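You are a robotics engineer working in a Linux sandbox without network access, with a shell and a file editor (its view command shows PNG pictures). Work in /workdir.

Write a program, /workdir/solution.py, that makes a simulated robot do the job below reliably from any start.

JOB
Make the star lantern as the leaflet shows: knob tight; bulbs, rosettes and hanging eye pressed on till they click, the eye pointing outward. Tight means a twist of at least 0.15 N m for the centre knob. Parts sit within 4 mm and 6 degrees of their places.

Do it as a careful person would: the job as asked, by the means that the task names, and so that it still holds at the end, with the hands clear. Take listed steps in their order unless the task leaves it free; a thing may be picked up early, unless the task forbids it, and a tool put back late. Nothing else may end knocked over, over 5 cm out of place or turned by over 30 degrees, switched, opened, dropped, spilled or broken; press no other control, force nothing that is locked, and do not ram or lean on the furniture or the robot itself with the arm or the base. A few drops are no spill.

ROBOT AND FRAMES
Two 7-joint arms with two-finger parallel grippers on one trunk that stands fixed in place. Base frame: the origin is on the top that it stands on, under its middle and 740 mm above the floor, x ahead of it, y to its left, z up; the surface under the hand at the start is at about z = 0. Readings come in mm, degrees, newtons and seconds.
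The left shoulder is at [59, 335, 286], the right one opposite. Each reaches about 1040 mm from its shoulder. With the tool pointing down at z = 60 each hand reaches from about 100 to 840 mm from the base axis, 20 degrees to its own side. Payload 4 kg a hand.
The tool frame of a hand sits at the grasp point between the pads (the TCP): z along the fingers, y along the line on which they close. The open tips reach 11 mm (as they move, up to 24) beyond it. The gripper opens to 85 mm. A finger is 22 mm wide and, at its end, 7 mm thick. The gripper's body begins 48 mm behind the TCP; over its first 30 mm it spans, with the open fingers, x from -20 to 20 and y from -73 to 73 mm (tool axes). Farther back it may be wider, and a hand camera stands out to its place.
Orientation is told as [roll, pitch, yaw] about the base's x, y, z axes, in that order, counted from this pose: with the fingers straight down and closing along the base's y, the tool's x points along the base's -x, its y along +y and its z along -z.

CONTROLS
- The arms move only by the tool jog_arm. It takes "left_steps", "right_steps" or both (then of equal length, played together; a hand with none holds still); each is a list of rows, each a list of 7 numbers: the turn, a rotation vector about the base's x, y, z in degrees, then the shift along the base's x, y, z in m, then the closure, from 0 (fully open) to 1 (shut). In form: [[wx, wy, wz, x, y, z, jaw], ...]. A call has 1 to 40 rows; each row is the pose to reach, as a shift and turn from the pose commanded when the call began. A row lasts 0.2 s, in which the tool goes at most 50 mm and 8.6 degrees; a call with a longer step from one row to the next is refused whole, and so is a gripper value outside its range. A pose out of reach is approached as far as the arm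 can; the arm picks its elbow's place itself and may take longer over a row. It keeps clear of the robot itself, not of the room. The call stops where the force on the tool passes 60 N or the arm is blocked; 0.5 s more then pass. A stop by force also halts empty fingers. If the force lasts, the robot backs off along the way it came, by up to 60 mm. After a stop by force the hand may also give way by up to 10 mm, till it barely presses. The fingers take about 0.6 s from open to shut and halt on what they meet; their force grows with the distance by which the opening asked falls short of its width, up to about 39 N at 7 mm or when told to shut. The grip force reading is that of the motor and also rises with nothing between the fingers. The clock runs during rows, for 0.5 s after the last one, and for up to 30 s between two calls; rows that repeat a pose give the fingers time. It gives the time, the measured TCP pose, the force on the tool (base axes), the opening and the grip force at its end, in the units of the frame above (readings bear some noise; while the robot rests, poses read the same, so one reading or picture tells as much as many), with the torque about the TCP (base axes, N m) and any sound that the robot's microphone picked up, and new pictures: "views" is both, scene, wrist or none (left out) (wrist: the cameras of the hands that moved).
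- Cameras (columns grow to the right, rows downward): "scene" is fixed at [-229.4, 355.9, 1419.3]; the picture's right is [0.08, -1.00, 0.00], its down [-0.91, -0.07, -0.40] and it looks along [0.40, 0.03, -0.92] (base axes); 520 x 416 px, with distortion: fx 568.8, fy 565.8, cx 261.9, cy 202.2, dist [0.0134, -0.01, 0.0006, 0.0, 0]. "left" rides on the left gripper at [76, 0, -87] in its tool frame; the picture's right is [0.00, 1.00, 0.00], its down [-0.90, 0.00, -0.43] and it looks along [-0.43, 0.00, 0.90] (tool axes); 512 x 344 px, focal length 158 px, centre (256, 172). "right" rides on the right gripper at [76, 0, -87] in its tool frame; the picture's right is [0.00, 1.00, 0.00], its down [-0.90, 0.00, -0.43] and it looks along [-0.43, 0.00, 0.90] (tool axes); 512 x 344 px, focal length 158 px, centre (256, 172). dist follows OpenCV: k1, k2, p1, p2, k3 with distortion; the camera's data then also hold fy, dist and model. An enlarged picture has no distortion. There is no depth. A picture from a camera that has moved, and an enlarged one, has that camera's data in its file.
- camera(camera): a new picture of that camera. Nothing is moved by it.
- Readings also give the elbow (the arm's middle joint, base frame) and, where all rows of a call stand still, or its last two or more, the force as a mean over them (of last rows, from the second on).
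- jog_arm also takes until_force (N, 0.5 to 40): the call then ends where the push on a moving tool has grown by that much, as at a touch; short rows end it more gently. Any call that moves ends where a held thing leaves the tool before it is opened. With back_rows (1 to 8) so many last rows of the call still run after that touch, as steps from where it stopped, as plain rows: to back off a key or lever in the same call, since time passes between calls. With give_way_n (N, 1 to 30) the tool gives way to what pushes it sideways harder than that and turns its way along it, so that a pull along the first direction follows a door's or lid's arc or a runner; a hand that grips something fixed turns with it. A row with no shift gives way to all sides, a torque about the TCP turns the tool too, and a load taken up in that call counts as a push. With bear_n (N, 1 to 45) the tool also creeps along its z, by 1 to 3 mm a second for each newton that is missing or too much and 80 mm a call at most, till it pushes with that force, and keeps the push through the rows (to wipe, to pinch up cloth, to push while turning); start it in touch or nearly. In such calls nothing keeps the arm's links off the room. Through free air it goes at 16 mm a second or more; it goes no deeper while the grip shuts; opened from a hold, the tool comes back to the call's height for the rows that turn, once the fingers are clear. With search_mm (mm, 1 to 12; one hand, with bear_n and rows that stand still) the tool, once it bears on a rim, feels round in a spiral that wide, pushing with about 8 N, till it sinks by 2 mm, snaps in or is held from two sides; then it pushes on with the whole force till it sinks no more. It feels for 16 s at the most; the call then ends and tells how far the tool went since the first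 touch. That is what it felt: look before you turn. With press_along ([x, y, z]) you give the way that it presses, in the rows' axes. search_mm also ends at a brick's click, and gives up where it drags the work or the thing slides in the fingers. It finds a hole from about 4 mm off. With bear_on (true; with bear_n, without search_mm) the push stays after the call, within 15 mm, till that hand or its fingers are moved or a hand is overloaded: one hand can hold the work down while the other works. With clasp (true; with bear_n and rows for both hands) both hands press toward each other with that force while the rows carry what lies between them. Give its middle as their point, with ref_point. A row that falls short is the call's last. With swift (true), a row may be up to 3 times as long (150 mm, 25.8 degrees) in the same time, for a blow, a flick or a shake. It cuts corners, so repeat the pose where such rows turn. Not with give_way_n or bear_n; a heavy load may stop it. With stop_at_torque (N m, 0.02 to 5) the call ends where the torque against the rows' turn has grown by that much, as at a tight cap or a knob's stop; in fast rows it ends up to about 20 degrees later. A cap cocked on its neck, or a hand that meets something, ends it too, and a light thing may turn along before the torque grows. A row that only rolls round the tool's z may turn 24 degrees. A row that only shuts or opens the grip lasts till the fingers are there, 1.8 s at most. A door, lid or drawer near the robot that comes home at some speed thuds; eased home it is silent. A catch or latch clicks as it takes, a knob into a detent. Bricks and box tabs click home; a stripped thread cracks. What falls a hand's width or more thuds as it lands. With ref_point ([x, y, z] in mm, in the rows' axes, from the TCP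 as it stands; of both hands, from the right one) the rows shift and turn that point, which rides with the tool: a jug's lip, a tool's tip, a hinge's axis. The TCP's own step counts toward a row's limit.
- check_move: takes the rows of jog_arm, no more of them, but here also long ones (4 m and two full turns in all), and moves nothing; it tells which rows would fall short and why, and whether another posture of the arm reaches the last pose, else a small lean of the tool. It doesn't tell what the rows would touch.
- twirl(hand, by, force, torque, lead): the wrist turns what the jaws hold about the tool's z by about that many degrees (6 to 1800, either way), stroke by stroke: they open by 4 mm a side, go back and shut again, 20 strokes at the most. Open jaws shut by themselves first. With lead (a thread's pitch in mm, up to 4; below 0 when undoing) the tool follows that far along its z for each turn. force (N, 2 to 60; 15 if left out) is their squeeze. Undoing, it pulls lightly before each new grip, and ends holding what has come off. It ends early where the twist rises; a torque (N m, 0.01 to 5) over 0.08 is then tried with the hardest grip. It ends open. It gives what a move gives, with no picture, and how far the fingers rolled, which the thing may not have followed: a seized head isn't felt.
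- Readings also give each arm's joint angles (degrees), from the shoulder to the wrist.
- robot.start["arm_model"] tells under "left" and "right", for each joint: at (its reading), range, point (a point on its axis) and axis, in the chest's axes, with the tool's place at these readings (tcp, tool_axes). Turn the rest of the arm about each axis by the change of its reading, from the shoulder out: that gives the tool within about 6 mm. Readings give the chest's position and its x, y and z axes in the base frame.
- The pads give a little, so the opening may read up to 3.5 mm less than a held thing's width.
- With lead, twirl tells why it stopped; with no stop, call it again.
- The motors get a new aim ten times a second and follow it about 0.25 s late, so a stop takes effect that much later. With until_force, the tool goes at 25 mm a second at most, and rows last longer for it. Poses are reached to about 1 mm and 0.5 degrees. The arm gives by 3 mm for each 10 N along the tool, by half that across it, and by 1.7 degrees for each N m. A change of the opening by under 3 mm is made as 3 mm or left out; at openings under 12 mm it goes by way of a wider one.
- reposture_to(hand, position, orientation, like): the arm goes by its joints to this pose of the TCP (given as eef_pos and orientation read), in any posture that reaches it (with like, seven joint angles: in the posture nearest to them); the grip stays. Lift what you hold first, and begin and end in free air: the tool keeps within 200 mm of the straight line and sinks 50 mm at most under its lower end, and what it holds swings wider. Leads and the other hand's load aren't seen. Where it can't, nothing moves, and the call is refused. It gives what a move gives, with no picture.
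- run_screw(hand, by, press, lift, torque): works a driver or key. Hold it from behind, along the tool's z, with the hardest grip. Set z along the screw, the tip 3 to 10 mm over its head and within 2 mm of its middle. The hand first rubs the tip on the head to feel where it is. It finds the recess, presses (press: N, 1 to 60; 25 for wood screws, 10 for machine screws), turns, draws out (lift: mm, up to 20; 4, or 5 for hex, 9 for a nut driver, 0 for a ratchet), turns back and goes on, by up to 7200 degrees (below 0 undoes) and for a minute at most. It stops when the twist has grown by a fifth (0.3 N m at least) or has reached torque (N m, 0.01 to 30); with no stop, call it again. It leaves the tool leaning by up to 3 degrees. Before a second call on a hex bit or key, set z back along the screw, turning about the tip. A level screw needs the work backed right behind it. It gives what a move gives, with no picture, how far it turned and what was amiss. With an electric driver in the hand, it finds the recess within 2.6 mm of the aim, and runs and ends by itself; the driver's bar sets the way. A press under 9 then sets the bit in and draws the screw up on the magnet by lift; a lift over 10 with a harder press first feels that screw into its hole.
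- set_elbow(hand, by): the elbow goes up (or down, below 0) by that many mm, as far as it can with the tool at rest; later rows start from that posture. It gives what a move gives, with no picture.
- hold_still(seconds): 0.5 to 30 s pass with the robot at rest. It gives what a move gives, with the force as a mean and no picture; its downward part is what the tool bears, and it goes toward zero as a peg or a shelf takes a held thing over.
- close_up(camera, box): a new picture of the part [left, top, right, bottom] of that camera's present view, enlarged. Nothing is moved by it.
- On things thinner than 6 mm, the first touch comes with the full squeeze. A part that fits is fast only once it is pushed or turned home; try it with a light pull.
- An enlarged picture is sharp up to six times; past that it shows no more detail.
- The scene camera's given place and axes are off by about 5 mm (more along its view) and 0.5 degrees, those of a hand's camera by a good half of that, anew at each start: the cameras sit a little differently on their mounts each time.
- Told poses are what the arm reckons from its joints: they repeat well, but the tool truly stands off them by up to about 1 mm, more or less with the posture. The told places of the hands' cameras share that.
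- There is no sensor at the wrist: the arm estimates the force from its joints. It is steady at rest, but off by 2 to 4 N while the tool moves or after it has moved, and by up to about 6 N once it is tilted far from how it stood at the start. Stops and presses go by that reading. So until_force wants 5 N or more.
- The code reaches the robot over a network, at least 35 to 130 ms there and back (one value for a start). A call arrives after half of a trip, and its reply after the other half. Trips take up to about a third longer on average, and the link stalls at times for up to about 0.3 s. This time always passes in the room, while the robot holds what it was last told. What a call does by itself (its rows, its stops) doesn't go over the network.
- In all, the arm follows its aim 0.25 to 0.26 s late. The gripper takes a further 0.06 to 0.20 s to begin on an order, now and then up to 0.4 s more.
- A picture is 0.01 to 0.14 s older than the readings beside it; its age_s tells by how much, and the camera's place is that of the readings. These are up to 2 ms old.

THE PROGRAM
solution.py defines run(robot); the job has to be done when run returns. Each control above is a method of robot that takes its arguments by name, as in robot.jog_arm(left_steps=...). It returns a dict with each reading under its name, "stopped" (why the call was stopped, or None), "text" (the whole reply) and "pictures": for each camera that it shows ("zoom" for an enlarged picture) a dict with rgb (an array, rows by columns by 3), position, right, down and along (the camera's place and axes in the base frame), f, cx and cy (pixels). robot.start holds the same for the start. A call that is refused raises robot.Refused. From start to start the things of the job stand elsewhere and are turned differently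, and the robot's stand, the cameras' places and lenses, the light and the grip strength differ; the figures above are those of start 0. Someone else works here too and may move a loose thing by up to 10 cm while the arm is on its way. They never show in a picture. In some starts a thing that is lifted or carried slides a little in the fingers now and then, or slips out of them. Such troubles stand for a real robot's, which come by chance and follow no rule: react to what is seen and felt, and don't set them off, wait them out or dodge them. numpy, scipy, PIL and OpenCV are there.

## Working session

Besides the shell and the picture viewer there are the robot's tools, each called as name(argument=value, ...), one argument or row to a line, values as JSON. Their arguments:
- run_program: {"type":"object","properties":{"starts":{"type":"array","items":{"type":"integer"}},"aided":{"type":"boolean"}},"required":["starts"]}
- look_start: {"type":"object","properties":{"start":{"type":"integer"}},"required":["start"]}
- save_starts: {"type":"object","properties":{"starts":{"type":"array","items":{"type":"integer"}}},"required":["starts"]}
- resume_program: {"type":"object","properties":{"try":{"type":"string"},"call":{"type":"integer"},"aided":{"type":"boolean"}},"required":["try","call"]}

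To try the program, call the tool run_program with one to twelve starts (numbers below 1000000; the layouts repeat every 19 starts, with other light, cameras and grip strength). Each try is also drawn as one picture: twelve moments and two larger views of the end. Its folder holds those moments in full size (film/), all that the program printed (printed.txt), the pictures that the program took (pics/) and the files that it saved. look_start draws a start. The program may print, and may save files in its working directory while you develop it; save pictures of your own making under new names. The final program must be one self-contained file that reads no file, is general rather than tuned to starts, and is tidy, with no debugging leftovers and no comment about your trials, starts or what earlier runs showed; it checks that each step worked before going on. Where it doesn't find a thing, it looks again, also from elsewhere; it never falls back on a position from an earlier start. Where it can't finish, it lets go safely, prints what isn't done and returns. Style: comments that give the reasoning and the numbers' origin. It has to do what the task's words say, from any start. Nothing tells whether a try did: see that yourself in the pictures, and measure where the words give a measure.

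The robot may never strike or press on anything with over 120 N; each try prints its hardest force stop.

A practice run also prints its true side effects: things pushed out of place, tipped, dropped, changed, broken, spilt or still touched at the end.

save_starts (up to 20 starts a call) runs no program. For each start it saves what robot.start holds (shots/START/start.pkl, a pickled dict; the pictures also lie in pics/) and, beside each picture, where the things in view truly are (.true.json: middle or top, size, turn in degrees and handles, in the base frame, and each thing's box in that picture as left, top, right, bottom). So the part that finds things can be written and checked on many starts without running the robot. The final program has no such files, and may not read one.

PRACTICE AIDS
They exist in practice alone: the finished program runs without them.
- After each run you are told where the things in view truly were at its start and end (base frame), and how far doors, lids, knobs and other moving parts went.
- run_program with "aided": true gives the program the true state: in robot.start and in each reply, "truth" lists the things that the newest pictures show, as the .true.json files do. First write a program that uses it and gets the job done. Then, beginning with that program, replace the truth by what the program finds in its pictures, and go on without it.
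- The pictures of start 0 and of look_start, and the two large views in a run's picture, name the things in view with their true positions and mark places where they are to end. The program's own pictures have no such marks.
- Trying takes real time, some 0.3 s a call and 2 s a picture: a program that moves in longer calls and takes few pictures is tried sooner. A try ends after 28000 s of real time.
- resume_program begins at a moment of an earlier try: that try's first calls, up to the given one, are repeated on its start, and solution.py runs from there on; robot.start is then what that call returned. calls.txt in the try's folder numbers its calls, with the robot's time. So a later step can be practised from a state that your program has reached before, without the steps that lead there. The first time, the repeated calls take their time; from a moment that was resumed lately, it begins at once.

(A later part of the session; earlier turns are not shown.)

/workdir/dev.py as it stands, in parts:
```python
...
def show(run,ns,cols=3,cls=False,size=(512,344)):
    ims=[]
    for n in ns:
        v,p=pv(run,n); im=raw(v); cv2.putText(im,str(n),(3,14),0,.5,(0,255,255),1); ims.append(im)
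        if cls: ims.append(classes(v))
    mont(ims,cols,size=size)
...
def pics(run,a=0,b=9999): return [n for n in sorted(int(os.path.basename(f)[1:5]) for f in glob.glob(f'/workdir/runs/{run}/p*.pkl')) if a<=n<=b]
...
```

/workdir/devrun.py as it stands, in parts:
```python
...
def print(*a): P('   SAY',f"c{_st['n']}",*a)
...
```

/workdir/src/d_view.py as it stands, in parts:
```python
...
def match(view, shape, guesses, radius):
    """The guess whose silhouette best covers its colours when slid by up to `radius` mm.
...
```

run_program(
  starts=[167,168,169,170,171],
  aided=true,
)

```text
start 167: the program ran to its end; ended at 2883 s after 1929 calls; force stops 0; side effects: none; picture: runs/030_start167/film.png
truly, at the start (base frame, mm): yellow star point middle [284.0, 196.0, 11.0], turned -89.0 degrees; red star point middle [536.0, 226.0, 11.0], turned -80.0 degrees; green star point middle [460.0, 344.0, 11.0], turned -90.0 degrees; green star point middle [414.0, 212.0, 11.0], turned -91.0 degrees; red star point middle [304.0, 354.0, 11.0], turned -74.0 degrees; centre flower middle [630.0, -466.0, 7.0], turned -105.0 degrees; fairy bulb middle [147.0, -219.0, 9.0], turned 46.0 degrees; fairy bulb middle [276.0, -231.0, 9.0], turned -71.0 degrees; fairy bulb middle [633.0, -362.0, 9.0], turned -29.0 degrees; fairy bulb middle [201.0, -310.0, 9.0], turned -1.0 degrees; fairy bulb middle [274.0, -353.0, 9.0], turned 129.0 degrees; white rosette middle [196.0, -379.0, 11.0], turned -48.0 degrees; white rosette middle [494.0, -295.0, 11.0], turned 125.0 degrees; white rosette middle [389.0, -372.0, 11.0], turned -28.0 degrees; white rosette middle [696.0, -334.0, 11.0], turned 166.0 degrees; white rosette middle [410.0, -246.0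, 11.0], turned -139.0 degrees
truly, at the end (base frame, mm): yellow star point middle [492.0, -51.0, 19.0], turned -3.0 degrees; red star point middle [433.0, -124.0, 19.0], turned -74.0 degrees; green star point middle [348.0, 3.0, 18.0], turned 142.0 degrees; green star point middle [344.0, -92.0, 18.0], turned -146.0 degrees; red star point middle [439.0, 28.0, 19.0], turned 70.0 degrees; centre flower middle [411.0, -46.0, 23.0], turned -129.0 degrees; fairy bulb middle [427.0, -105.0, 26.0], turned 59.0 degrees; fairy bulb middle [471.0, -49.0, 26.0], turned -94.0 degrees; fairy bulb middle [364.0, -9.0, 26.0], turned -89.0 degrees; fairy bulb middle [432.0, 9.0, 26.0], turned -33.0 degrees; fairy bulb middle [361.0, -80.0, 26.0], turned 110.0 degrees; white rosette middle [265.0, -41.0, 19.0], turned -154.0 degrees; white rosette middle [372.0, 94.0, 19.0], turned 163.0 degrees; white rosette middle [533.0, 34.0, 19.0], turned 86.0 degrees; white rosette middle [360.0, -184.0, 19.0], turned -87.0 degrees; white rosette middle [526.0, -137.0, 19.0], turned -96.0 degrees

start 168: the program ran to its end; ended at 2016 s after 1364 calls; force stops 0; side effects: none; picture: runs/030_start168/film.png
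truly, at the start (base frame, mm): yellow star point middle [274.0, 180.0, 11.0], turned -164.0 degrees; red star point middle [512.0, 206.0, 11.0], turned -88.0 degrees; green star point middle [628.0, 347.0, 11.0], turned -102.0 degrees; green star point middle [413.0, 207.0, 11.0], turned -93.0 degrees; red star point middle [404.0, 366.0, 11.0], turned -141.0 degrees; centre flower middle [450.0, -257.0, 7.0], turned -122.0 degrees; fairy bulb middle [149.0, -149.0, 9.0], turned 4.0 degrees; fairy bulb middle [235.0, -252.0, 9.0], turned -58.0 degrees; fairy bulb middle [560.0, -339.0, 9.0], turned -99.0 degrees; fairy bulb middle [527.0, -464.0, 9.0], turned 141.0 degrees; fairy bulb middle [418.0, -343.0, 9.0], turned 71.0 degrees; white rosette middle [537.0, -277.0, 11.0], turned -10.0 degrees; white rosette middle [416.0, -406.0, 11.0], turned 49.0 degrees; white rosette middle [193.0, -79.0, 11.0], turned -158.0 degrees; white rosette middle [583.0, -414.0, 11.0], turned -77.0 degrees; centre knob middle [629.0, -349.0, 10.0], turned -47.0 degrees
truly, at the end (base frame, mm): yellow star point middle [476.0, -44.0, 18.0], turned -2.0 degrees; red star point middle [423.0, 35.0, 18.0], turned 71.0 degrees; green star point middle [329.0, -87.0, 18.0], turned -145.0 degrees; fairy bulb middle [415.0, 15.0, 26.0], turned 70.0 degrees; fairy bulb middle [456.0, -43.0, 26.0], turned -58.0 degrees; white rosette middle [512.0, -130.0, 19.0], turned 30.0 degrees; white rosette middle [515.0, 42.0, 19.0], turned 157.0 degrees; white rosette middle [348.0, -180.0, 19.0], turned -143.0 degrees; hanging eye middle [573.0, -45.0, 16.0], turned -91.0 degrees; green cake cup middle [270.0, -555.0, 19.0], turned -90.0 degrees; steaming rack middle [300.0, -694.0, 12.0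], turned -90.0 degrees; purple cake cup middle [350.0, -552.0, 19.0], turned 4.0 degrees; green cake cup middle [430.0, -558.0, 19.0], turned 98.0 degrees; spacer tube middle [265.0, -840.0, 16.0], turned -90.0 degrees; steaming rack middle [498.0, -694.0, 12.0], turned -90.0 degrees; green cake cup middle [510.0, -554.0, 19.0], turned -43.0 degrees

start 169: the program ran to its end; ended at 2017 s after 1372 calls; force stops 0; side effects: none; picture: runs/030_start169/film.png
truly, at the start (base frame, mm): yellow star point middle [164.0, 185.0, 11.0], turned -157.0 degrees; red star point middle [520.0, 207.0, 11.0], turned -90.0 degrees; green star point middle [486.0, 365.0, 11.0], turned 89.0 degrees; green star point middle [363.0, 208.0, 11.0], turned -102.0 degrees; red star point middle [364.0, 364.0, 11.0], turned 42.0 degrees; centre flower middle [565.0, -275.0, 7.0], turned -90.0 degrees; fairy bulb middle [417.0, -358.0, 9.0], turned -152.0 degrees; fairy bulb middle [556.0, -412.0, 9.0], turned 99.0 degrees; fairy bulb middle [240.0, -470.0, 9.0], turned -14.0 degrees; fairy bulb middle [419.0, -307.0, 9.0], turned -153.0 degrees; fairy bulb middle [199.0, -170.0, 9.0], turned -49.0 degrees; white rosette middle [628.0, -393.0, 11.0], turned -130.0 degrees; white rosette middle [267.0, -249.0, 11.0], turned 81.0 degrees; white rosette middle [420.0, -246.0, 11.0], turned 32.0 degrees; white rosette middle [462.0, -454.0, 11.0], turned 110.0 degrees; white rosette middle [171.0, -331.0, 11.0], turned 115.0 degrees
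truly, at the end (base frame, mm): yellow star point middle [462.0, -32.0, 18.0], turned 1.0 degrees; red star point middle [407.0, 44.0, 18.0], turned 73.0 degrees; green star point middle [317.0, 14.0, 18.0], turned 144.0 degrees; green star point middle [317.0, -81.0, 18.0], turned -144.0 degrees; red star point middle [407.0, -109.0, 18.0], turned -72.0 degrees; centre flower middle [382.0, -33.0, 23.0], turned 18.0 degrees; fairy bulb middle [333.0, -68.0, 26.0], turned 7.0 degrees; fairy bulb middle [442.0, -33.0, 26.0], turned -37.0 degrees; fairy bulb middle [400.0, 24.0, 26.0], turned 21.0 degrees; fairy bulb middle [401.0, -90.0, 26.0], turned 61.0 degrees; fairy bulb middle [333.0, 2.0, 26.0], turned -44.0 degrees; white rosette middle [336.0, 106.0, 19.0], turned -59.0 degrees; white rosette middle [337.0, -172.0, 19.0], turned 85.0 degrees; white rosette middle [499.0, 54.0, 19.0], turned 98.0 degrees; white rosette middle [500.0, -118.0, 19.0], turned 145.0 degrees; white rosette middle [236.0, -34.0, 19.0], turned 39.0 degrees

start 170: the program ran to its end; ended at 1579 s after 1136 calls; force stops 8, the hardest at 73 N; side effects: steamer purple2 was pushed out of place; steamer green1 was pushed out of place; steamer green4 was pushed out of place; picture: runs/030_start170/film.png
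truly, at the start (base frame, mm): yellow star point middle [148.0, 597.0, 11.0], turned 157.0 degrees; red star point middle [616.0, 619.0, 11.0], turned 95.0 degrees; green star point middle [476.0, 630.0, 11.0], turned -124.0 degrees; green star point middle [398.0, 482.0, 11.0], turned 162.0 degrees; red star point middle [316.0, 650.0, 11.0], turned -90.0 degrees; fairy bulb middle [176.0, 54.0, 9.0], turned -169.0 degrees; fairy bulb middle [452.0, -42.0, 9.0], turned -145.0 degrees; fairy bulb middle [641.0, 56.0, 9.0], turned 21.0 degrees; fairy bulb middle [474.0, -146.0, 9.0], turned 172.0 degrees; fairy bulb middle [402.0, 33.0, 9.0], turned 11.0 degrees; white rosette middle [574.0, -47.0, 11.0], turned 52.0 degrees; white rosette middle [264.0, -113.0, 11.0], turned -91.0 degrees; white rosette middle [216.0, -12.0, 11.0], turned 89.0 degrees; white rosette middle [468.0, 52.0, 11.0], turned -165.0 degrees; white rosette middle [584.0, 23.0, 11.0], turned -170.0 degrees; centre knob middle [217.0, -173.0, 10.0], turned -10.0 degrees
truly, at the end (base frame, mm): yellow star point middle [566.0, -130.0, 37.0], turned 46.0 degrees; red star point middle [583.0, -223.0, 38.0], turned -25.0 degrees; green star point middle [498.0, -268.0, 26.0], turned -100.0 degrees; green star point middle [431.0, -203.0, 25.0], turned -169.0 degrees; red star point middle [472.0, -118.0, 32.0], turned 120.0 degrees; centre flower middle [510.0, -189.0, 36.0], turned -87.0 degrees; fairy bulb middle [502.0, -248.0, 35.0], turned -114.0 degrees; fairy bulb middle [564.0, -215.0, 40.0], turned -30.0 degrees; fairy bulb middle [451.0, -199.0, 35.0], turned 9.0 degrees; fairy bulb middle [552.0, -146.0, 43.0], turned -134.0 degrees; fairy bulb middle [482.0, -136.0, 39.0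], turned 118.0 degrees; white rosette middle [598.0, -85.0, 11.0], turned 58.0 degrees; white rosette middle [202.0, -62.0, 11.0], turned -122.0 degrees; white rosette middle [216.0, -12.0, 11.0], turned 89.0 degrees; white rosette middle [479.0, 72.0, 11.0], turned -154.0 degrees; white rosette middle [595.0, 25.0, 11.0], turned -164.0 degrees

start 171: the program ran to its end; ended at 665 s after 479 calls; force stops 3, the hardest at 70 N; side effects: none; picture: runs/030_start171/film.png
truly, at the start (base frame, mm): yellow star point middle [160.0, 596.0, 11.0], turned 123.0 degrees; red star point middle [568.0, 645.0, 11.0], turned -14.0 degrees; green star point middle [462.0, 764.0, 11.0], turned -10.0 degrees; green star point middle [385.0, 603.0, 11.0], turned -57.0 degrees; red star point middle [256.0, 752.0, 11.0], turned 161.0 degrees; centre flower middle [584.0, 117.0, 7.0], turned -88.0 degrees; fairy bulb middle [110.0, 127.0, 9.0], turned 109.0 degrees; fairy bulb middle [370.0, -64.0, 9.0], turned 78.0 degrees; fairy bulb middle [510.0, 167.0, 9.0], turned 125.0 degrees; fairy bulb middle [201.0, 178.0, 9.0], turned -122.0 degrees; fairy bulb middle [619.0, -81.0, 9.0], turned 15.0 degrees; white rosette middle [663.0, -23.0, 11.0], turned 117.0 degrees; white rosette middle [702.0, 42.0, 11.0], turned -178.0 degrees; white rosette middle [149.0, -5.0, 11.0], turned 4.0 degrees; white rosette middle [431.0, -31.0, 11.0], turned 28.0 degrees; white rosette middle [504.0, 77.0, 11.0], turned -70.0 degrees
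truly, at the end (base frame, mm): yellow star point middle [510.0, 506.0, 18.0], turned 37.0 degrees; red star point middle [417.0, 533.0, 18.0], turned 111.0 degrees; green star point middle [422.0, 380.0, 18.0], turned -108.0 degrees; green star point middle [364.0, 455.0, 18.0], turned -178.0 degrees; red star point middle [512.0, 412.0, 18.0], turned -34.0 degrees; centre flower middle [584.0, 117.0, 7.0], turned -88.0 degrees; fairy bulb middle [370.0, -64.0, 9.0], turned 78.0 degrees; fairy bulb middle [510.0, 167.0, 9.0], turned 125.0 degrees; fairy bulb middle [436.0, 565.0, 8.0], turned -141.0 degrees; fairy bulb middle [619.0, -81.0, 9.0], turned 15.0 degrees; white rosette middle [663.0, -23.0, 11.0], turned 117.0 degrees; white rosette middle [702.0, 42.0, 11.0], turned -178.0 degrees; white rosette middle [149.0, -5.0, 11.0], turned 4.0 degrees; white rosette middle [431.0, -31.0, 11.0], turned 28.0 degrees; white rosette middle [504.0, 77.0, 11.0], turned -70.0 degrees; centre knob middle [486.0, -37.0, 10.0], turned 175.0 degrees
```

```bash
cd /workdir; for s in 167 168 169 170 171; do echo "#### $s"; grep -E "^X|SAY|^END|RESCUE" runs/030_start$s/log.txt | cut -c1-130 | head -40; done
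```

```text
#### 167
   SAY c309 bulb: it slipped in the fingers
X inject bulb resting False
   SAY c409 bulb: injected loss
X is_at True [-0.   0.1  0.1] tilt 0 head 0
X inject bulb resting False
   SAY c514 bulb: injected loss
X is_at True [-0.3 -1.8  3. ] tilt 11 head 29
   SAY c573 bulb: the fingers didn't get hold of it
X inject bulb clicked True
   SAY c718 bulb: injected loss
X is_at True [0.1 0.1 0.1] tilt 0 head 0
   SAY c751 bulb: pressed on with 44 N, but no click was heard
X inject bulb resting False
   SAY c827 bulb: injected loss
X is_at False [0.7 1.2 4.1] tilt 13 head 46
   plan 0.48 right RESCUE0 [255.7 122.5] tilt 0 | lean 42 str 0.02 intr 0.00 | lean 35 str 0.09 intr 0.00
   SAY c880 bulb: it slipped in the fingers
   SAY c974 flower: it slipped in the fingers
   plan 0.14 right RESCUE0 [ 540. -360.] tilt 0 | lean 1 str 0.01 intr 0.00 | lean 20 str 0.07 intr 0.00
   SAY c1029 flower: it slipped in the fingers
X inject rosette resting False
   SAY c1406 rosette: injected loss
X is_at True [-0.   0.   0.1] tilt 0 head 0
X inject rosette clicked True
   SAY c1504 rosette: injected loss
X is_at True [-0.  0.  0.] tilt 0 head 0
   SAY c1531 rosette: pressed on with 44 N, but no click was heard
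   SAY c1612 rosette: the arm couldn't reach
X inject rosette clicked True
   SAY c1761 rosette: injected loss
X is_at True [ 0. -0. -0.] tilt 0 head 0
   SAY c1786 rosette: pressed on with 44 N, but no click was heard
X inject eye clicked False
   SAY c1822 eye: injected loss
X is_at False [-0.7  2.5  3.9] tilt 7 head 13
   plan 0.12 left RESCUE0 [550.4 114. ] tilt 0 | lean 7 str 0.08 intr 0.00 | lean 0 str 0.00 intr 0.11
END 18 c1928 t2883 frame [411. -45.] -2.5 cpu 191 elbow 345.0
#### 168
X inject bulb clicked True
   SAY c321 bulb: injected loss
X is_at True [-0.  0.  0.] tilt 0 head 0
   SAY c347 bulb: pressed on with 44 N, but no click was heard
   SAY c380 bulb: the arm couldn't reach
X inject bulb resting False
   SAY c488 bulb: injected loss
X is_at True [0.5 0.2 3. ] tilt 2 head 68
X inject bulb resting False
   SAY c660 bulb: injected loss
X is_at True [ 0.1 -0.9  2.7] tilt 2 head 146
X inject rosette resting False
   SAY c1107 rosette: injected loss
X is_at True [-0.   0.   0.1] tilt 0 head 0
X inject eye clicked True
   SAY c1328 eye: injected loss
X is_at True [ 0.6 -0.4  1.9] tilt 0 head 0
END 18 c1358 t2016 frame [394.1 -42.5] -1.2 cpu 126 elbow 333.8
#### 169
   SAY c195 red point: it has been moved
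X inject bulb clicked True
   SAY c478 bulb: injected loss
X is_at True [ 0. -0.  0.] tilt 0 head 0
   SAY c503 bulb: pressed on with 44 N, but no click was heard
X inject bulb clicked True
   SAY c574 bulb: injected loss
X is_at True [0.1 0.1 0.1] tilt 0 head 0
   SAY c608 bulb: pressed on with 44 N, but no click was heard
X inject bulb clicked True
   SAY c677 bulb: injected loss
X is_at True [0.9 0.4 1.7] tilt 4 head 146
   SAY c713 bulb: pressed on with 44 N, but no click was heard
X inject rosette resting False
   SAY c1081 rosette: injected loss
X is_at True [-0.   0.   0.1] tilt 0 head 0
X inject rosette clicked True
   SAY c1187 rosette: injected loss
X is_at True [-0. -0.  0.] tilt 0 head 0
   SAY c1213 rosette: pressed on with 44 N, but no click was heard
X inject rosette clicked True
   SAY c1291 rosette: injected loss
X is_at True [ 0.  -0.1 -0. ] tilt 0 head 0
   SAY c1316 rosette: pressed on with 44 N, but no click was heard
X inject eye resting False
   SAY c1344 eye: injected loss
X is_at True [ 0.5 -0.1  1.3] tilt 0 head 0
END 18 c1372 t2017 frame [378.8 -32.5] 0.5 cpu 116 elbow 399.1
#### 170
X inject bulb clicked True
   SAY c346 bulb: injected loss
X is_at True [-0.  -0.   0.1] tilt 0 head 0
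   SAY c372 bulb: pressed on with 44 N, but no click was heard
X inject bulb resting False
   SAY c406 bulb: injected loss
X is_at True [ 1.  -1.4  2.7] tilt 3 head 71
X inject bulb clicked True
   SAY c511 bulb: injected loss
X is_at True [0.4 0.4 1.6] tilt 11 head -144
   SAY c558 bulb: pressed on with 44 N, but no click was heard
X inject bulb resting False
   SAY c596 bulb: injected loss
X is_at True [-1.  -0.4  2.8] tilt 5 head 138
   SAY c692 knob: it has tipped in the fingers
   SAY c773 knob: the arm couldn't reach
   SAY c777 knob: the arm was stopped on its way
   SAY c815 knob: the arm couldn't reach
   SAY c844 knob: the arm couldn't reach
   SAY c873 knob: the arm was stopped on its way
   SAY c910 knob: the arm couldn't reach
   SAY c915 knob: the arm was stopped on its way
   SAY c920 hands clear: the arm was stopped on its way
   SAY c929 hands clear: the arm was stopped on its way
   SAY c938 hands clear: the arm was stopped on its way
   SAY c969 hands clear: the arm was stopped on its way
   SAY c998 hands clear: the arm couldn't reach
   SAY c1028 hands clear: the arm couldn't reach
   SAY c1056 hands clear: the arm couldn't reach
   SAY c1085 hands clear: the arm couldn't reach
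   SAY c1090 hands clear: the arm was stopped on its way
   SAY c1118 hands clear: the arm couldn't reach
   SAY c1126 Not done: knob, rosette, rosette, rosette, rosette, rosette, eye
END 11 c1126 t1579 frame [393.9 261.4] 0.4 cpu 80 elbow 263.0
#### 171
X inject bulb clicked True
   SAY c326 bulb: injected loss
X is_at False [-7.6 -0.9  4.4] tilt 57 head -86
   plan 0.16 left RESCUE0 [542.5 515.7] tilt 0 | lean 2 str 0.00 intr 0.00 | lean 35 str 0.03 intr 0.00
   SAY c355 bulb: the arm was stopped on its way
   SAY c360 bulb: the arm was stopped on its way
   SAY c369 bulb: the arm was stopped on its way
   SAY c398 bulb: the arm couldn't reach
   SAY c431 bulb: the fingers didn't get hold of it
   SAY c453 bulb: the fingers didn't get hold of it
   SAY c475 bulb: the fingers didn't get hold of it
   SAY c479 Not done: bulb, bulb, bulb, bulb, bulb, flower, knob, rosette, rosette, rosette, rosette, rosette, eye
END 5 c479 t665 frame [395.2 356.5] 0.6 cpu 45 elbow 452.1
```

```bash
cd /workdir && W=210 ./seg 030_start171 5 | grep -v "short:" | head -70
```

```text
== 5 bulb c254 t358 frame [396.5 358.4] 0.8
 p0271 locate [200.7 180.4] 0.92 [200.6 176.8]
 p0271 measure_lying 0.86 [ 0.1 0.2 0. 0. -0. -1.9] 
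 plan 2.15 right RELAY0 [417.5 75.7] | lean 0 str 0.01 intr 0.00 | lean 0 str 0.01 intr 0.00
 p0275 measure_lying 0.99 [-0.4 -0.1 0. -0. 0. 0.1] 
 p0280 measure_load 0.91 [ 0.4 -0. -0.1 0. -0.7 0.1] true [ 0.8 1.1 -0.1]
 c285 t401 jog_a {'until_force': 6} F [-1.6, -0.5, 2.5] Mz 0.05 w 16.6 22.9 row 8 (right hand): touch 
 p0293 locate [420.1 80.1] 0.94 [413.9 86.3]
 p0293 measure_lying 0.97 [-0. 0. 0. -0. 0. 0.2] 
 plan 0.87 left direct | lean 55 str 0.14 intr 0.00 | lean 35 str 0.00 intr 0.00
 p0307 measure_lying 0.98 [ 1.1 0.7 0. -0. 0. -0. ] 
 p0312 measure_load 0.96 [ 1.3 -0.1 -0. -0. -0.6 0.4] true [-1. -0.8 1.1]
 p0319 fit_frame True 0.96 [-1.4 -1.6 -0. 0.1 0.1 -0.2] true [-0.1 -0.3 0.4]
 p0320 measure_load 0.35 [-0.1 -0.1 -0. 0. 0.1 -0.5] true [ 0.9 -0.3 1.4]
 p0320 measure_load 0.47 [ 1.6 0.3 -2.8 -0. -4.3 -0. ] 
 c322 t456 jog_a {'until_force': 6} [ 0.1 -0.3 0.9] F [-0.7, 0.7, 1.6] Mz 0.16 w 16.6 22.3 row 13 (left hand): touch 
 c323 t457 jog_a {'bear_n': 14} [ 0.3 -0.3 0.1] F [-1.8, 0.8, 13.7] Mz 0.14 w 16.6 23.1 
 c324 t459 jog_a {'bear_n': 19} [-0.2 -0.2 -0.7] F [-2.4, 0.8, 20.0] Mz 0.18 w 16.6 22.5 ['heard: snap']
X inject bulb clicked True
 SAY c326 bulb: injected loss
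== 5 bulb c326 t462 frame [395.2 356.8] 0.7
 p0331 fit_frame True 0.98 [ 0.1 -0.4 0. -0. -0. -0.1] 
 p0334 locate [456.1 357.8] 0.29 [462.8 353.3]
 p0342 ANYWAY 0.73 [462.8 353.3 8.5] [448.4 356.1 30.4] tilt 33 head -85 low 17.8
X is_at False [-7.6 -0.9 4.4] tilt 57 head -86
 plan 0.16 left RESCUE0 [542.5 515.7] tilt 0 | lean 2 str 0.00 intr 0.00 | lean 35 str 0.03 intr 0.00
 p0346 measure_lying 0.55 [ 1.6 0.1 -0. -0. -0. 0.5] 
 p0351 measure_load 0.59 [ 0.2 0.2 0. -0. 0.3 -0. ] true [ 6.3 0.8 -4.1]
 c355 t500 jog_a {} F [-3.3, 1.6, -3.2] Mz -0.23 w 17.0 22.5 row 4 (left hand): the force on the tool passed its limit at 60 N (the readings are from after the stop); the commanded ['stops so far: 1, the hardes
 SAY c355 bulb: the arm was stopped on its way
 c356 t501 jog_a {} F [-2.9, 1.8, -3.3] Mz -0.23 w 17.0 22.8 ['stops so far: 1, the hardest at 60 N']
 c357 t503 jog_a {} F [-0.9, 2.3, -3.4] Mz -0.3 w 17.0 22.6 ['stops so far: 1, the hardest at 60 N']
 c359 t504 jog_a {} F [-0.3, 1.8, -3.9] Mz -0.27 w 17.0 23.0 ['stops so far: 1, the hardest at 60 N']
 c360 t505 jog_a {} F [-8.2, 1.3, 2.1] Mz -0.11 w 16.6 23.3 row 3 (left hand): the force on the tool passed its limit at 70 N (the readings are from after the stop); the commanded ['heard: pop', 'stops so far: 
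 SAY c360 bulb: the arm was stopped on its way
 c361 t507 jog_a {} F [-7.8, 1.6, 1.9] Mz -0.1 w 16.6 22.6 ['stops so far: 2, the hardest at 70 N']
 c362 t508 jog_a {} F [1.5, 1.5, -3.7] Mz -0.21 w 16.6 22.4 ['stops so far: 2, the hardest at 70 N']
 c364 t512 jog_a {} F [-0.2, 0.0, -0.2] Mz -0.05 w 16.6 22.7 ['stops so far: 2, the hardest at 70 N']
 c365 t513 jog_a {} F [0.8, 0.6, 20.4] Mz -0.02 w 16.3 23.0 ['stops so far: 2, the hardest at 70 N']
 c366 t515 jog_a {} F [0.7, 0.4, 0.6] Mz -0.13 w 16.3 22.4 ['stops so far: 2, the hardest at 70 N']
 c368 t516 jog_a {} F [0.8, 0.7, -0.5] Mz -0.18 w 16.3 22.8 ['stops so far: 2, the hardest at 70 N']
 c369 t517 jog_a {} F [1.0, 0.3, 0.5] Mz -0.22 w 15.9 22.5 row 3 (left hand): the force on the tool passed its limit at 60 N (the readings are from after the stop); the commanded ['stops so far: 3, the hardest 
 SAY c369 bulb: the arm was stopped on its way
 c370 t518 jog_a {} F [1.0, 0.1, 0.1] Mz -0.2 w 15.9 22.5 ['stops so far: 3, the hardest at 70 N']
 c371 t519 jog_a {} F [1.4, 1.5, 0.7] Mz -0.13 w 15.9 23.0 ['stops so far: 3, the hardest at 70 N']
 c373 t521 jog_a {} F [-0.1, 0.5, 1.0] Mz -0.13 w 15.9 23.2 ['stops so far: 3, the hardest at 70 N']
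 c374 t522 jog_a {} F [0.3, 3.4, 12.1] Mz -0.09 w 15.9 22.8 ['stops so far: 3, the hardest at 70 N']
 c375 t523 jog_a {} F [1.0, 1.4, -0.3] Mz -0.35 w 15.9 22.8 ['stops so far: 3, the hardest at 70 N']
 c377 t524 jog_a {} F [-0.2, 1.1, 0.3] Mz -0.36 w 15.9 22.7 ['stops so far: 3, the hardest at 70 N']
 c378 t525 jog_a {} F [1.9, 2.9, 9.8] Mz -0.09 w 15.9 22.4 ['stops so far: 3, the hardest at 70 N']
 c379 t526 jog_a {} F [-0.1, 0.9, 0.0] Mz -0.21 w 15.9 23.2 ['stops so far: 3, the hardest at 70 N']
 c381 t527 jog_a {} F [-0.2, 0.9, 1.0] Mz -0.23 w 15.9 22.5 ['stops so far: 3, the hardest at 70 N']
 c382 t528 jog_a {} F [-0.7, 2.8, 12.7] Mz 0.1 w 15.9 22.1 ['stops so far: 3, the hardest at 70 N']
 reach False left [429. 576. 40.] lean 35 dev 4 [-39. 60. 4. 69. -13. 85. -12.]
 way c382 z 233 intr 0.00 str 0.76 [430. 578. 45.] [408. 335. 160.]
 c383 t530 jog_a {} F [1.3, 1.3, 0.6] Mz -0.34 w 15.9 22.8 ['stops so far: 3, the hardest at 70 N']
 c385 t533 jog_a {} F [-0.7, 2.0, 0.9] Mz -0.22 w 15.9 23.1 ['stops so far: 3, the hardest at 70 N']
 c386 t535 jog_a {} F [0.2, 1.5, -0.1] Mz -0.03 w 15.9 22.9 ['stops so far: 3, the hardest at 70 N']
 way c386 z 233 intr 0.00 str 0.75 [408. 335. 160.] [429. 576. 40.]
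 c387 t536 jog_a {} F [-0.2, 0.9, 0.8] Mz -0.23 w 15.9 22.5 ['stops so far: 3, the hardest at 70 N']
 c389 t539 jog_a {} F [2.3, 1.1, 0.3] Mz -0.19 w 15.9 22.4 ['stops so far: 3, the hardest at 70 N']
 c390 t542 jog_a {} F [0.5, 2.8, 9.4] Mz -0.02 w 15.9 23.0 ['stops so far: 3, the hardest at 70 N']
 c391 t543 jog_a {} F [1.0, 0.7, 0.4] Mz -0.29 w 15.9 22.3 ['stops so far: 3, the hardest at 70 N']
 c393 t543 jog_a {} F [0.5, 1.7, -0.2] Mz -0.16 w 15.9 22.8 ['stops so far: 3, the hardest at 70 N']
 c394 t545 jog_a {} F [0.4, 3.3, 12.9] Mz -0.09 w 15.9 22.4 ['stops so far: 3, the hardest at 70 N']
 c395 t546 jog_a {} F [0.6, 1.1, 0.4] Mz -0.32 w 15.9 22.9 ['stops so far: 3, the hardest at 70 N']
 c397 t546 jog_a {} F [0.1, -0.1, 0.9] Mz -0.26 w 15.9 22.6 ['stops so far: 3, the hardest at 70 N']
 c398 t548 jog_a {} F [1.4, 2.9, 10.7] Mz -0.1 w 15.9 22.6 ['stops so far: 3, the hardest at 70 N']
 reach False left [429. 576. 40.] lean 35 dev 2 [-40. 60. 2. 68. -12. 85. -13.]
 SAY c398 bulb: the arm couldn't reach
```

```bash
cd /workdir && W=230 ./seg 030_start170 11 | grep -v "short:" | head -50; ./p <<'E'
r='030_start170'
ns=pics(r,660,790); print(ns)
show(r,ns[2:11],3)
E
```

```text
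== 11 knob c656 t980 frame [395.2 261.5] -0.3
 c657 t984 jog_a {} F [3.5, 1.7, -0.9] Mz -0.24 w 46.0 0.1 ['right hand out of reach, approached as far as the arm can: row 9 (row 9: joint 4 at its end (1 is at the shoulder); short by 20.0 mm and 0.0 degrees)']
 REFUSED reposture_to right [492. 176. 369.] [ 56. 56. -10. 16. 29. 103. 92.] it found no way there; nothing moved
 p0675 locate [ 217.1 -174.4] 0.95 [ 217. -172.2]
 p0675 measure_lying 0.99 [ 0.2 -0.2 0. 0. 0. -0.8] 
 plan 0.42 left direct | lean 0 str 0.00 intr 0.00 | lean 0 str 0.24 intr 0.00
 p0679 measure_lying 1.00 [-0.3 -0. 0. -0. -0. -0.7] 
 p0684 measure_load 1.00 [-0.2 -0. -0.3 -0. 0.1 0.1] 
 p0689 fit_frame True 0.94 [-1. -0.5 0.4 0.1 -0.1 0. ] 
 p0690 measure_load 0.38 [-0. 0.1 -0. -0. -0. 0.1] 
 p0690 measure_load 0.79 [-3.5 1.3 1.6 0. 35.3 -0.1] 
 c692 t1033 jog_a {'until_force': 6} [-0.6 0.3 10. ] F [-1.8, 1.0, 1.7] Mz 0.13 w 25.5 41.9 row 6 (left hand): touch 
 SAY c692 knob: it has tipped in the fingers
 c698 t1042 jog_a {'until_force': 6} [ 176.2 -137.8 -23.1] F [-1.0, 0.5, 2.5] Mz 0.34 w 25.5 41.7 row 5 (left hand): touch 
== 11 knob c700 t1044 frame [394.2 261. ] -0.2
 p0706 locate [260. 440.] 0.98 [258.1 440.6]
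 p0706 measure_lying 1.00 [-0.1 0.2 0. 0. 0. 0.2] 
 plan 2.01 left RELAY0 [220. 160.] | lean 35 str 0.00 intr 0.00 | lean 35 str 0.00 intr 0.00
 p0711 measure_lying 1.00 [ 0.9 0.2 0. -0. 0. -2.7] 
 p0716 measure_load 1.00 [-0.7 -0.2 -0.2 -0. -1.1 -0.1] 
 c721 t1075 jog_a {'until_force': 6} F [-1.8, 1.1, 1.9] Mz 0.11 w 26.0 42.1 row 8 (left hand): touch 
 p0738 fit_frame True 0.99 [ 1.9 2.3 -1.1 -0.1 0.2 0.5] 
 p0739 locate [220. 160.] 0.97 [219.2 161.3]
 p0739 measure_lying 1.00 [-0.1 -0.2 0. -0. -0. 0.4] 
 plan 0.43 right direct | lean 0 str 0.00 intr 0.00 | lean 0 str 0.25 intr 0.00
 p0743 measure_lying 0.97 [ 0.1 -0. 0. 0. -0. 1.2] 
 p0748 measure_load 0.96 [-0.1 0.8 -0.2 0. -0.1 -0. ] 
 p0753 fit_frame True 0.93 [-2.2 -2. 0.2 0. 0.3 0.1] 
 p0754 measure_load 0.38 [ 0.1 -0.8 0. -0. 0.1 0. ] 
 p0754 measure_load 0.75 [-3.5 0.6 1.3 0. 35. -0. ] 
 c755 t1117 jog_a {} [ 1.1 -1.4 23.8] F [1.5, 0.6, -1.3] Mz 0.0 w 25.5 41.9 ['right hand out of reach, approached as far as the arm can: row 2 (row 2: joint 4 at its end (1 is at the shoulder); short by 4.0 mm and 6.0 degrees)']
 c756 t1119 jog_a {'until_force': 6} [-0.5 -0.2 23.7] F [2.4, 0.9, -0.9] Mz -0.15 w 25.5 41.8 ['right hand out of reach, approached as far as the arm can: row 2 (row 2: joint 4 at its end (1 is at the shoulder); short by 4.0 mm an
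 c757 t1126 jog_a {'bear_n': 7, 'search_mm': 4} [ 3.5 11.1 1.7] F [2.4, 1.7, 0.6] Mz 0.07 w 25.5 41.9 row 2 (right hand): it sank and bears again, or is held from two sides; the commanded pose is now the measured one ['right hand 
 REFUSED reposture_to right [363. 213. 132.] [ 61. 84. 11. 1. -12. 117. -0.] it found no way there; nothing moved
 REFUSED reposture_to right [361. 211. 132.] [ 61. 84. 1. 1. -2. 117. -0.] it found no way there; nothing moved
 REFUSED reposture_to right [360. 208. 132.] [ 61. 84. 21. 1. -22. 117. -0.] it found no way there; nothing moved
 reach False right [400. 275. 82.] lean 35 dev 22 [ 61. 80. 21. 1. -22. 106. -0.]
 way c761 z 160 intr 0.00 str 1.26 [386. 272. 92.] [ 414. -333. 160.]
 c762 t1129 jog_a {} [ 1.6 11.2 34.8] F [2.5, 0.9, -6.0] Mz -0.01 w 25.5 41.9 ['right hand out of reach, approached as far as the arm can: row 1 (row 1: joint 4 at its end (1 is at the shoulder); short by 4.0 mm and 0.0 degrees)']
 way c765 z 160 intr 0.00 str 4.00 [ 414. -333. 160.] [400. 275. 82.]
 REFUSED reposture_to right [400. 275. 135.] [ 61. 87. -0. 0. -1. 128. -1.] it found no way there; nothing moved
 REFUSED reposture_to right [370. 152. 151.] [ 57. 79. -7. 10. 7. 121. 2.] it found no way there; nothing moved
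 REFUSED reposture_to right [374. 149. 149.] [ 57. 79. 13. 10. -13. 121. 2.] it found no way there; nothing moved
 reach False right [400. 275. 82.] lean 35 dev 19 [ 54. 72. 5. 19. -6. 114. 5.]
 SAY c773 knob: the arm couldn't reach
 c777 t1154 jog_a {} [-212.5 -152.4 14. ] F [-0.7, 0.5, 4.9] Mz -0.34 w 25.5 41.3 row 6 (right hand): the force on the tool passed its limit at 61 N (the readings are from after the stop); the commande ['stops so far: 1, the harde
 SAY c777 knob: the arm was stopped on its way
 c778 t1155 jog_a {} [-212.2 -152.8 13.9] F [0.1, 0.7, 4.8] Mz -0.36 w 25.5 41.9 ['stops so far: 1, the hardest at 61 N']
 c779 t1156 jog_a {} [-212.4 -152.8 35.6] F [3.2, 0.8, -5.5] Mz -0.32 w 25.5 41.9 ['stops so far: 1, the hardest at 61 N']
 c781 t1165 jog_a {} [-262. -117.9 34.2] F [1.6, 0.9, -6.3] Mz 0.14 w 25.5 42.2 ['stops so far: 1, the hardest at 61 N']
[674, 675, 679, 684, 689, 690, 705, 706, 711, 716, 738, 739, 743, 748, 753, 754]
```

View /workdir/v/t.png

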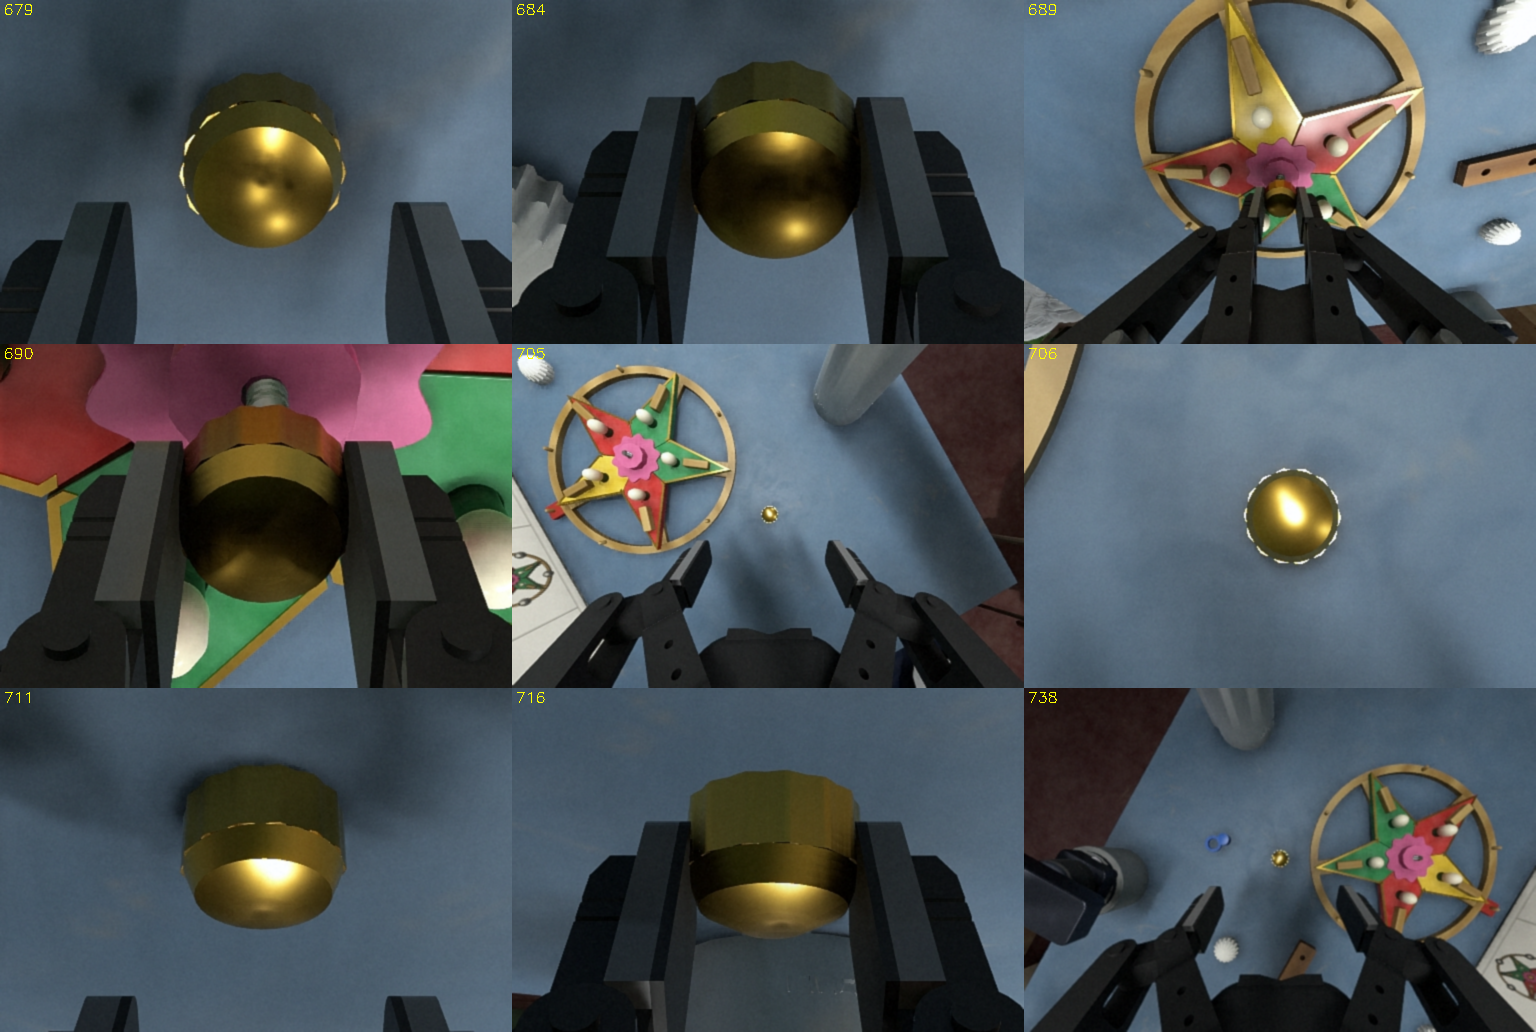

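```bash
cd /workdir && python3 - <<'E'
import glob,re,collections
import numpy as np
rows=[]
for f in sorted(glob.glob('runs/0[12][0-9]_start*/log.txt')+glob.glob('runs/030_start*/log.txt')):
    if int(f[5:8])<19: continue
    kind=None; prev=None
    for l in open(f):
        if l.startswith('=='): kind=' '.join(l.split(' c')[0].split()[2:]).split()[-1]
        m=re.match(r'\s+(p\d+) measure_load (\S+) \[([^]]*)\]\s*(true.*)?',l)
        if m:
            v=np.array(m[3].split(),float); r=(f[5:-8],kind,m[1],float(m[2]),v,m[4])
            if prev and prev[2]==m[1]: rows.append(('second',prev,r))
            else: rows.append(('first',r,r))
            prev=r
c=collections.Counter((a,r[1]) for a,_,r in rows); print(c)
print('second fits accepted')
for a,p,r in rows:
    if a=='second' and r[3]>.6: print(r[0],r[1],r[2],p[3],r[3],r[4],p[5])
print('knob firsts',np.sort([r[3] for a,_,r in rows if a=='first' and r[1]=='knob'])[:60])
print('big firsts')
for a,p,r in rows:
    if a=='first' and r[3]>.4 and np.abs(r[4][3:]).max()>(4 if r[1]=='knob' else 9): print(r[0],r[1],r[2],r[3],r[4],r[5])
E
```

```text
Counter({('first', 'bulb'): 1155, ('first', 'point'): 850, ('first', 'rosette'): 648, ('first', 'eye'): 303, ('first', 'knob'): 230, ('first', 'flower'): 221, ('second', 'bulb'): 100, ('second', 'rosette'): 54, ('second', 'eye'): 36, ('second', 'knob'): 25, ('second', 'flower'): 20, ('second', 'point'): 8})
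second fits accepted
021_start100 point p0258 0.17 0.96 [-0.2 -1.2 -0.2  0.1  1.7 -2.3] true [ 1.8 -0.4 -0.1]
021_start103 eye p1944 0.39 0.76 [-1.   0.1  0.  -0.   6.2 -0.1] None
021_start109 bulb p0534 0.4 0.64 [-0.2  0.3  0.2 -0.   6.9 -0.8] true [-1.1  1.3 -0.1]
021_start111 rosette p2078 0.39 0.66 [  2.6   0.3  -0.8  -0.  -13.8   0.2] true [ 2.1 -0.1 -7.5]
025_start131 bulb p0615 0.36 0.63 [ -0.1   1.1   0.3  -0.1 -10.9   1.4] true [ 0. -0. -0.]
026_start141 bulb p0654 0.38 0.63 [  0.6   0.2  -0.2  -0.  -18.3   0.6] true [-0.2  0.2 -0.1]
029_start160 knob p0535 0.4 0.78 [-3.4  1.4  1.4  0.  35.5 -0.2] None
029_start160 knob p0571 0.35 0.76 [-3.4  1.3  1.5 -0.  34.2  0. ] true [ 1.5 -0.8 -0.5]
029_start160 knob p0617 0.39 0.7 [-3.2 -0.7  1.6 -0.  34.8  0. ] true [ 0.9 -0.2 -0.6]
029_start166 knob p0645 0.39 0.69 [-3.3 -0.3  1.5  0.  34.9 -0.1] None
030_start167 bulb p0879 0.37 0.75 [  5.2   0.4  -1.5   0.  -15.3  -1.1] true [ 1.2 -1.8 -2.2]
030_start170 knob p0690 0.38 0.79 [-3.5  1.3  1.6  0.  35.3 -0.1] None
030_start170 knob p0754 0.38 0.75 [-3.5  0.6  1.3  0.  35.  -0. ] None
knob firsts [0.   0.   0.   0.15 0.17 0.18 0.19 0.23 0.24 0.25 0.26 0.27 0.28 0.28
 0.28 0.3  0.31 0.35 0.37 0.38 0.38 0.39 0.39 0.39 0.4  0.4  0.41 0.42
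 0.44 0.44 0.45 0.45 0.45 0.46 0.46 0.46 0.47 0.48 0.49 0.49 0.49 0.49
 0.49 0.5  0.5  0.5  0.5  0.5  0.5  0.5  0.5  0.5  0.5  0.5  0.5  0.5
 0.51 0.51 0.51 0.51]
big firsts
```

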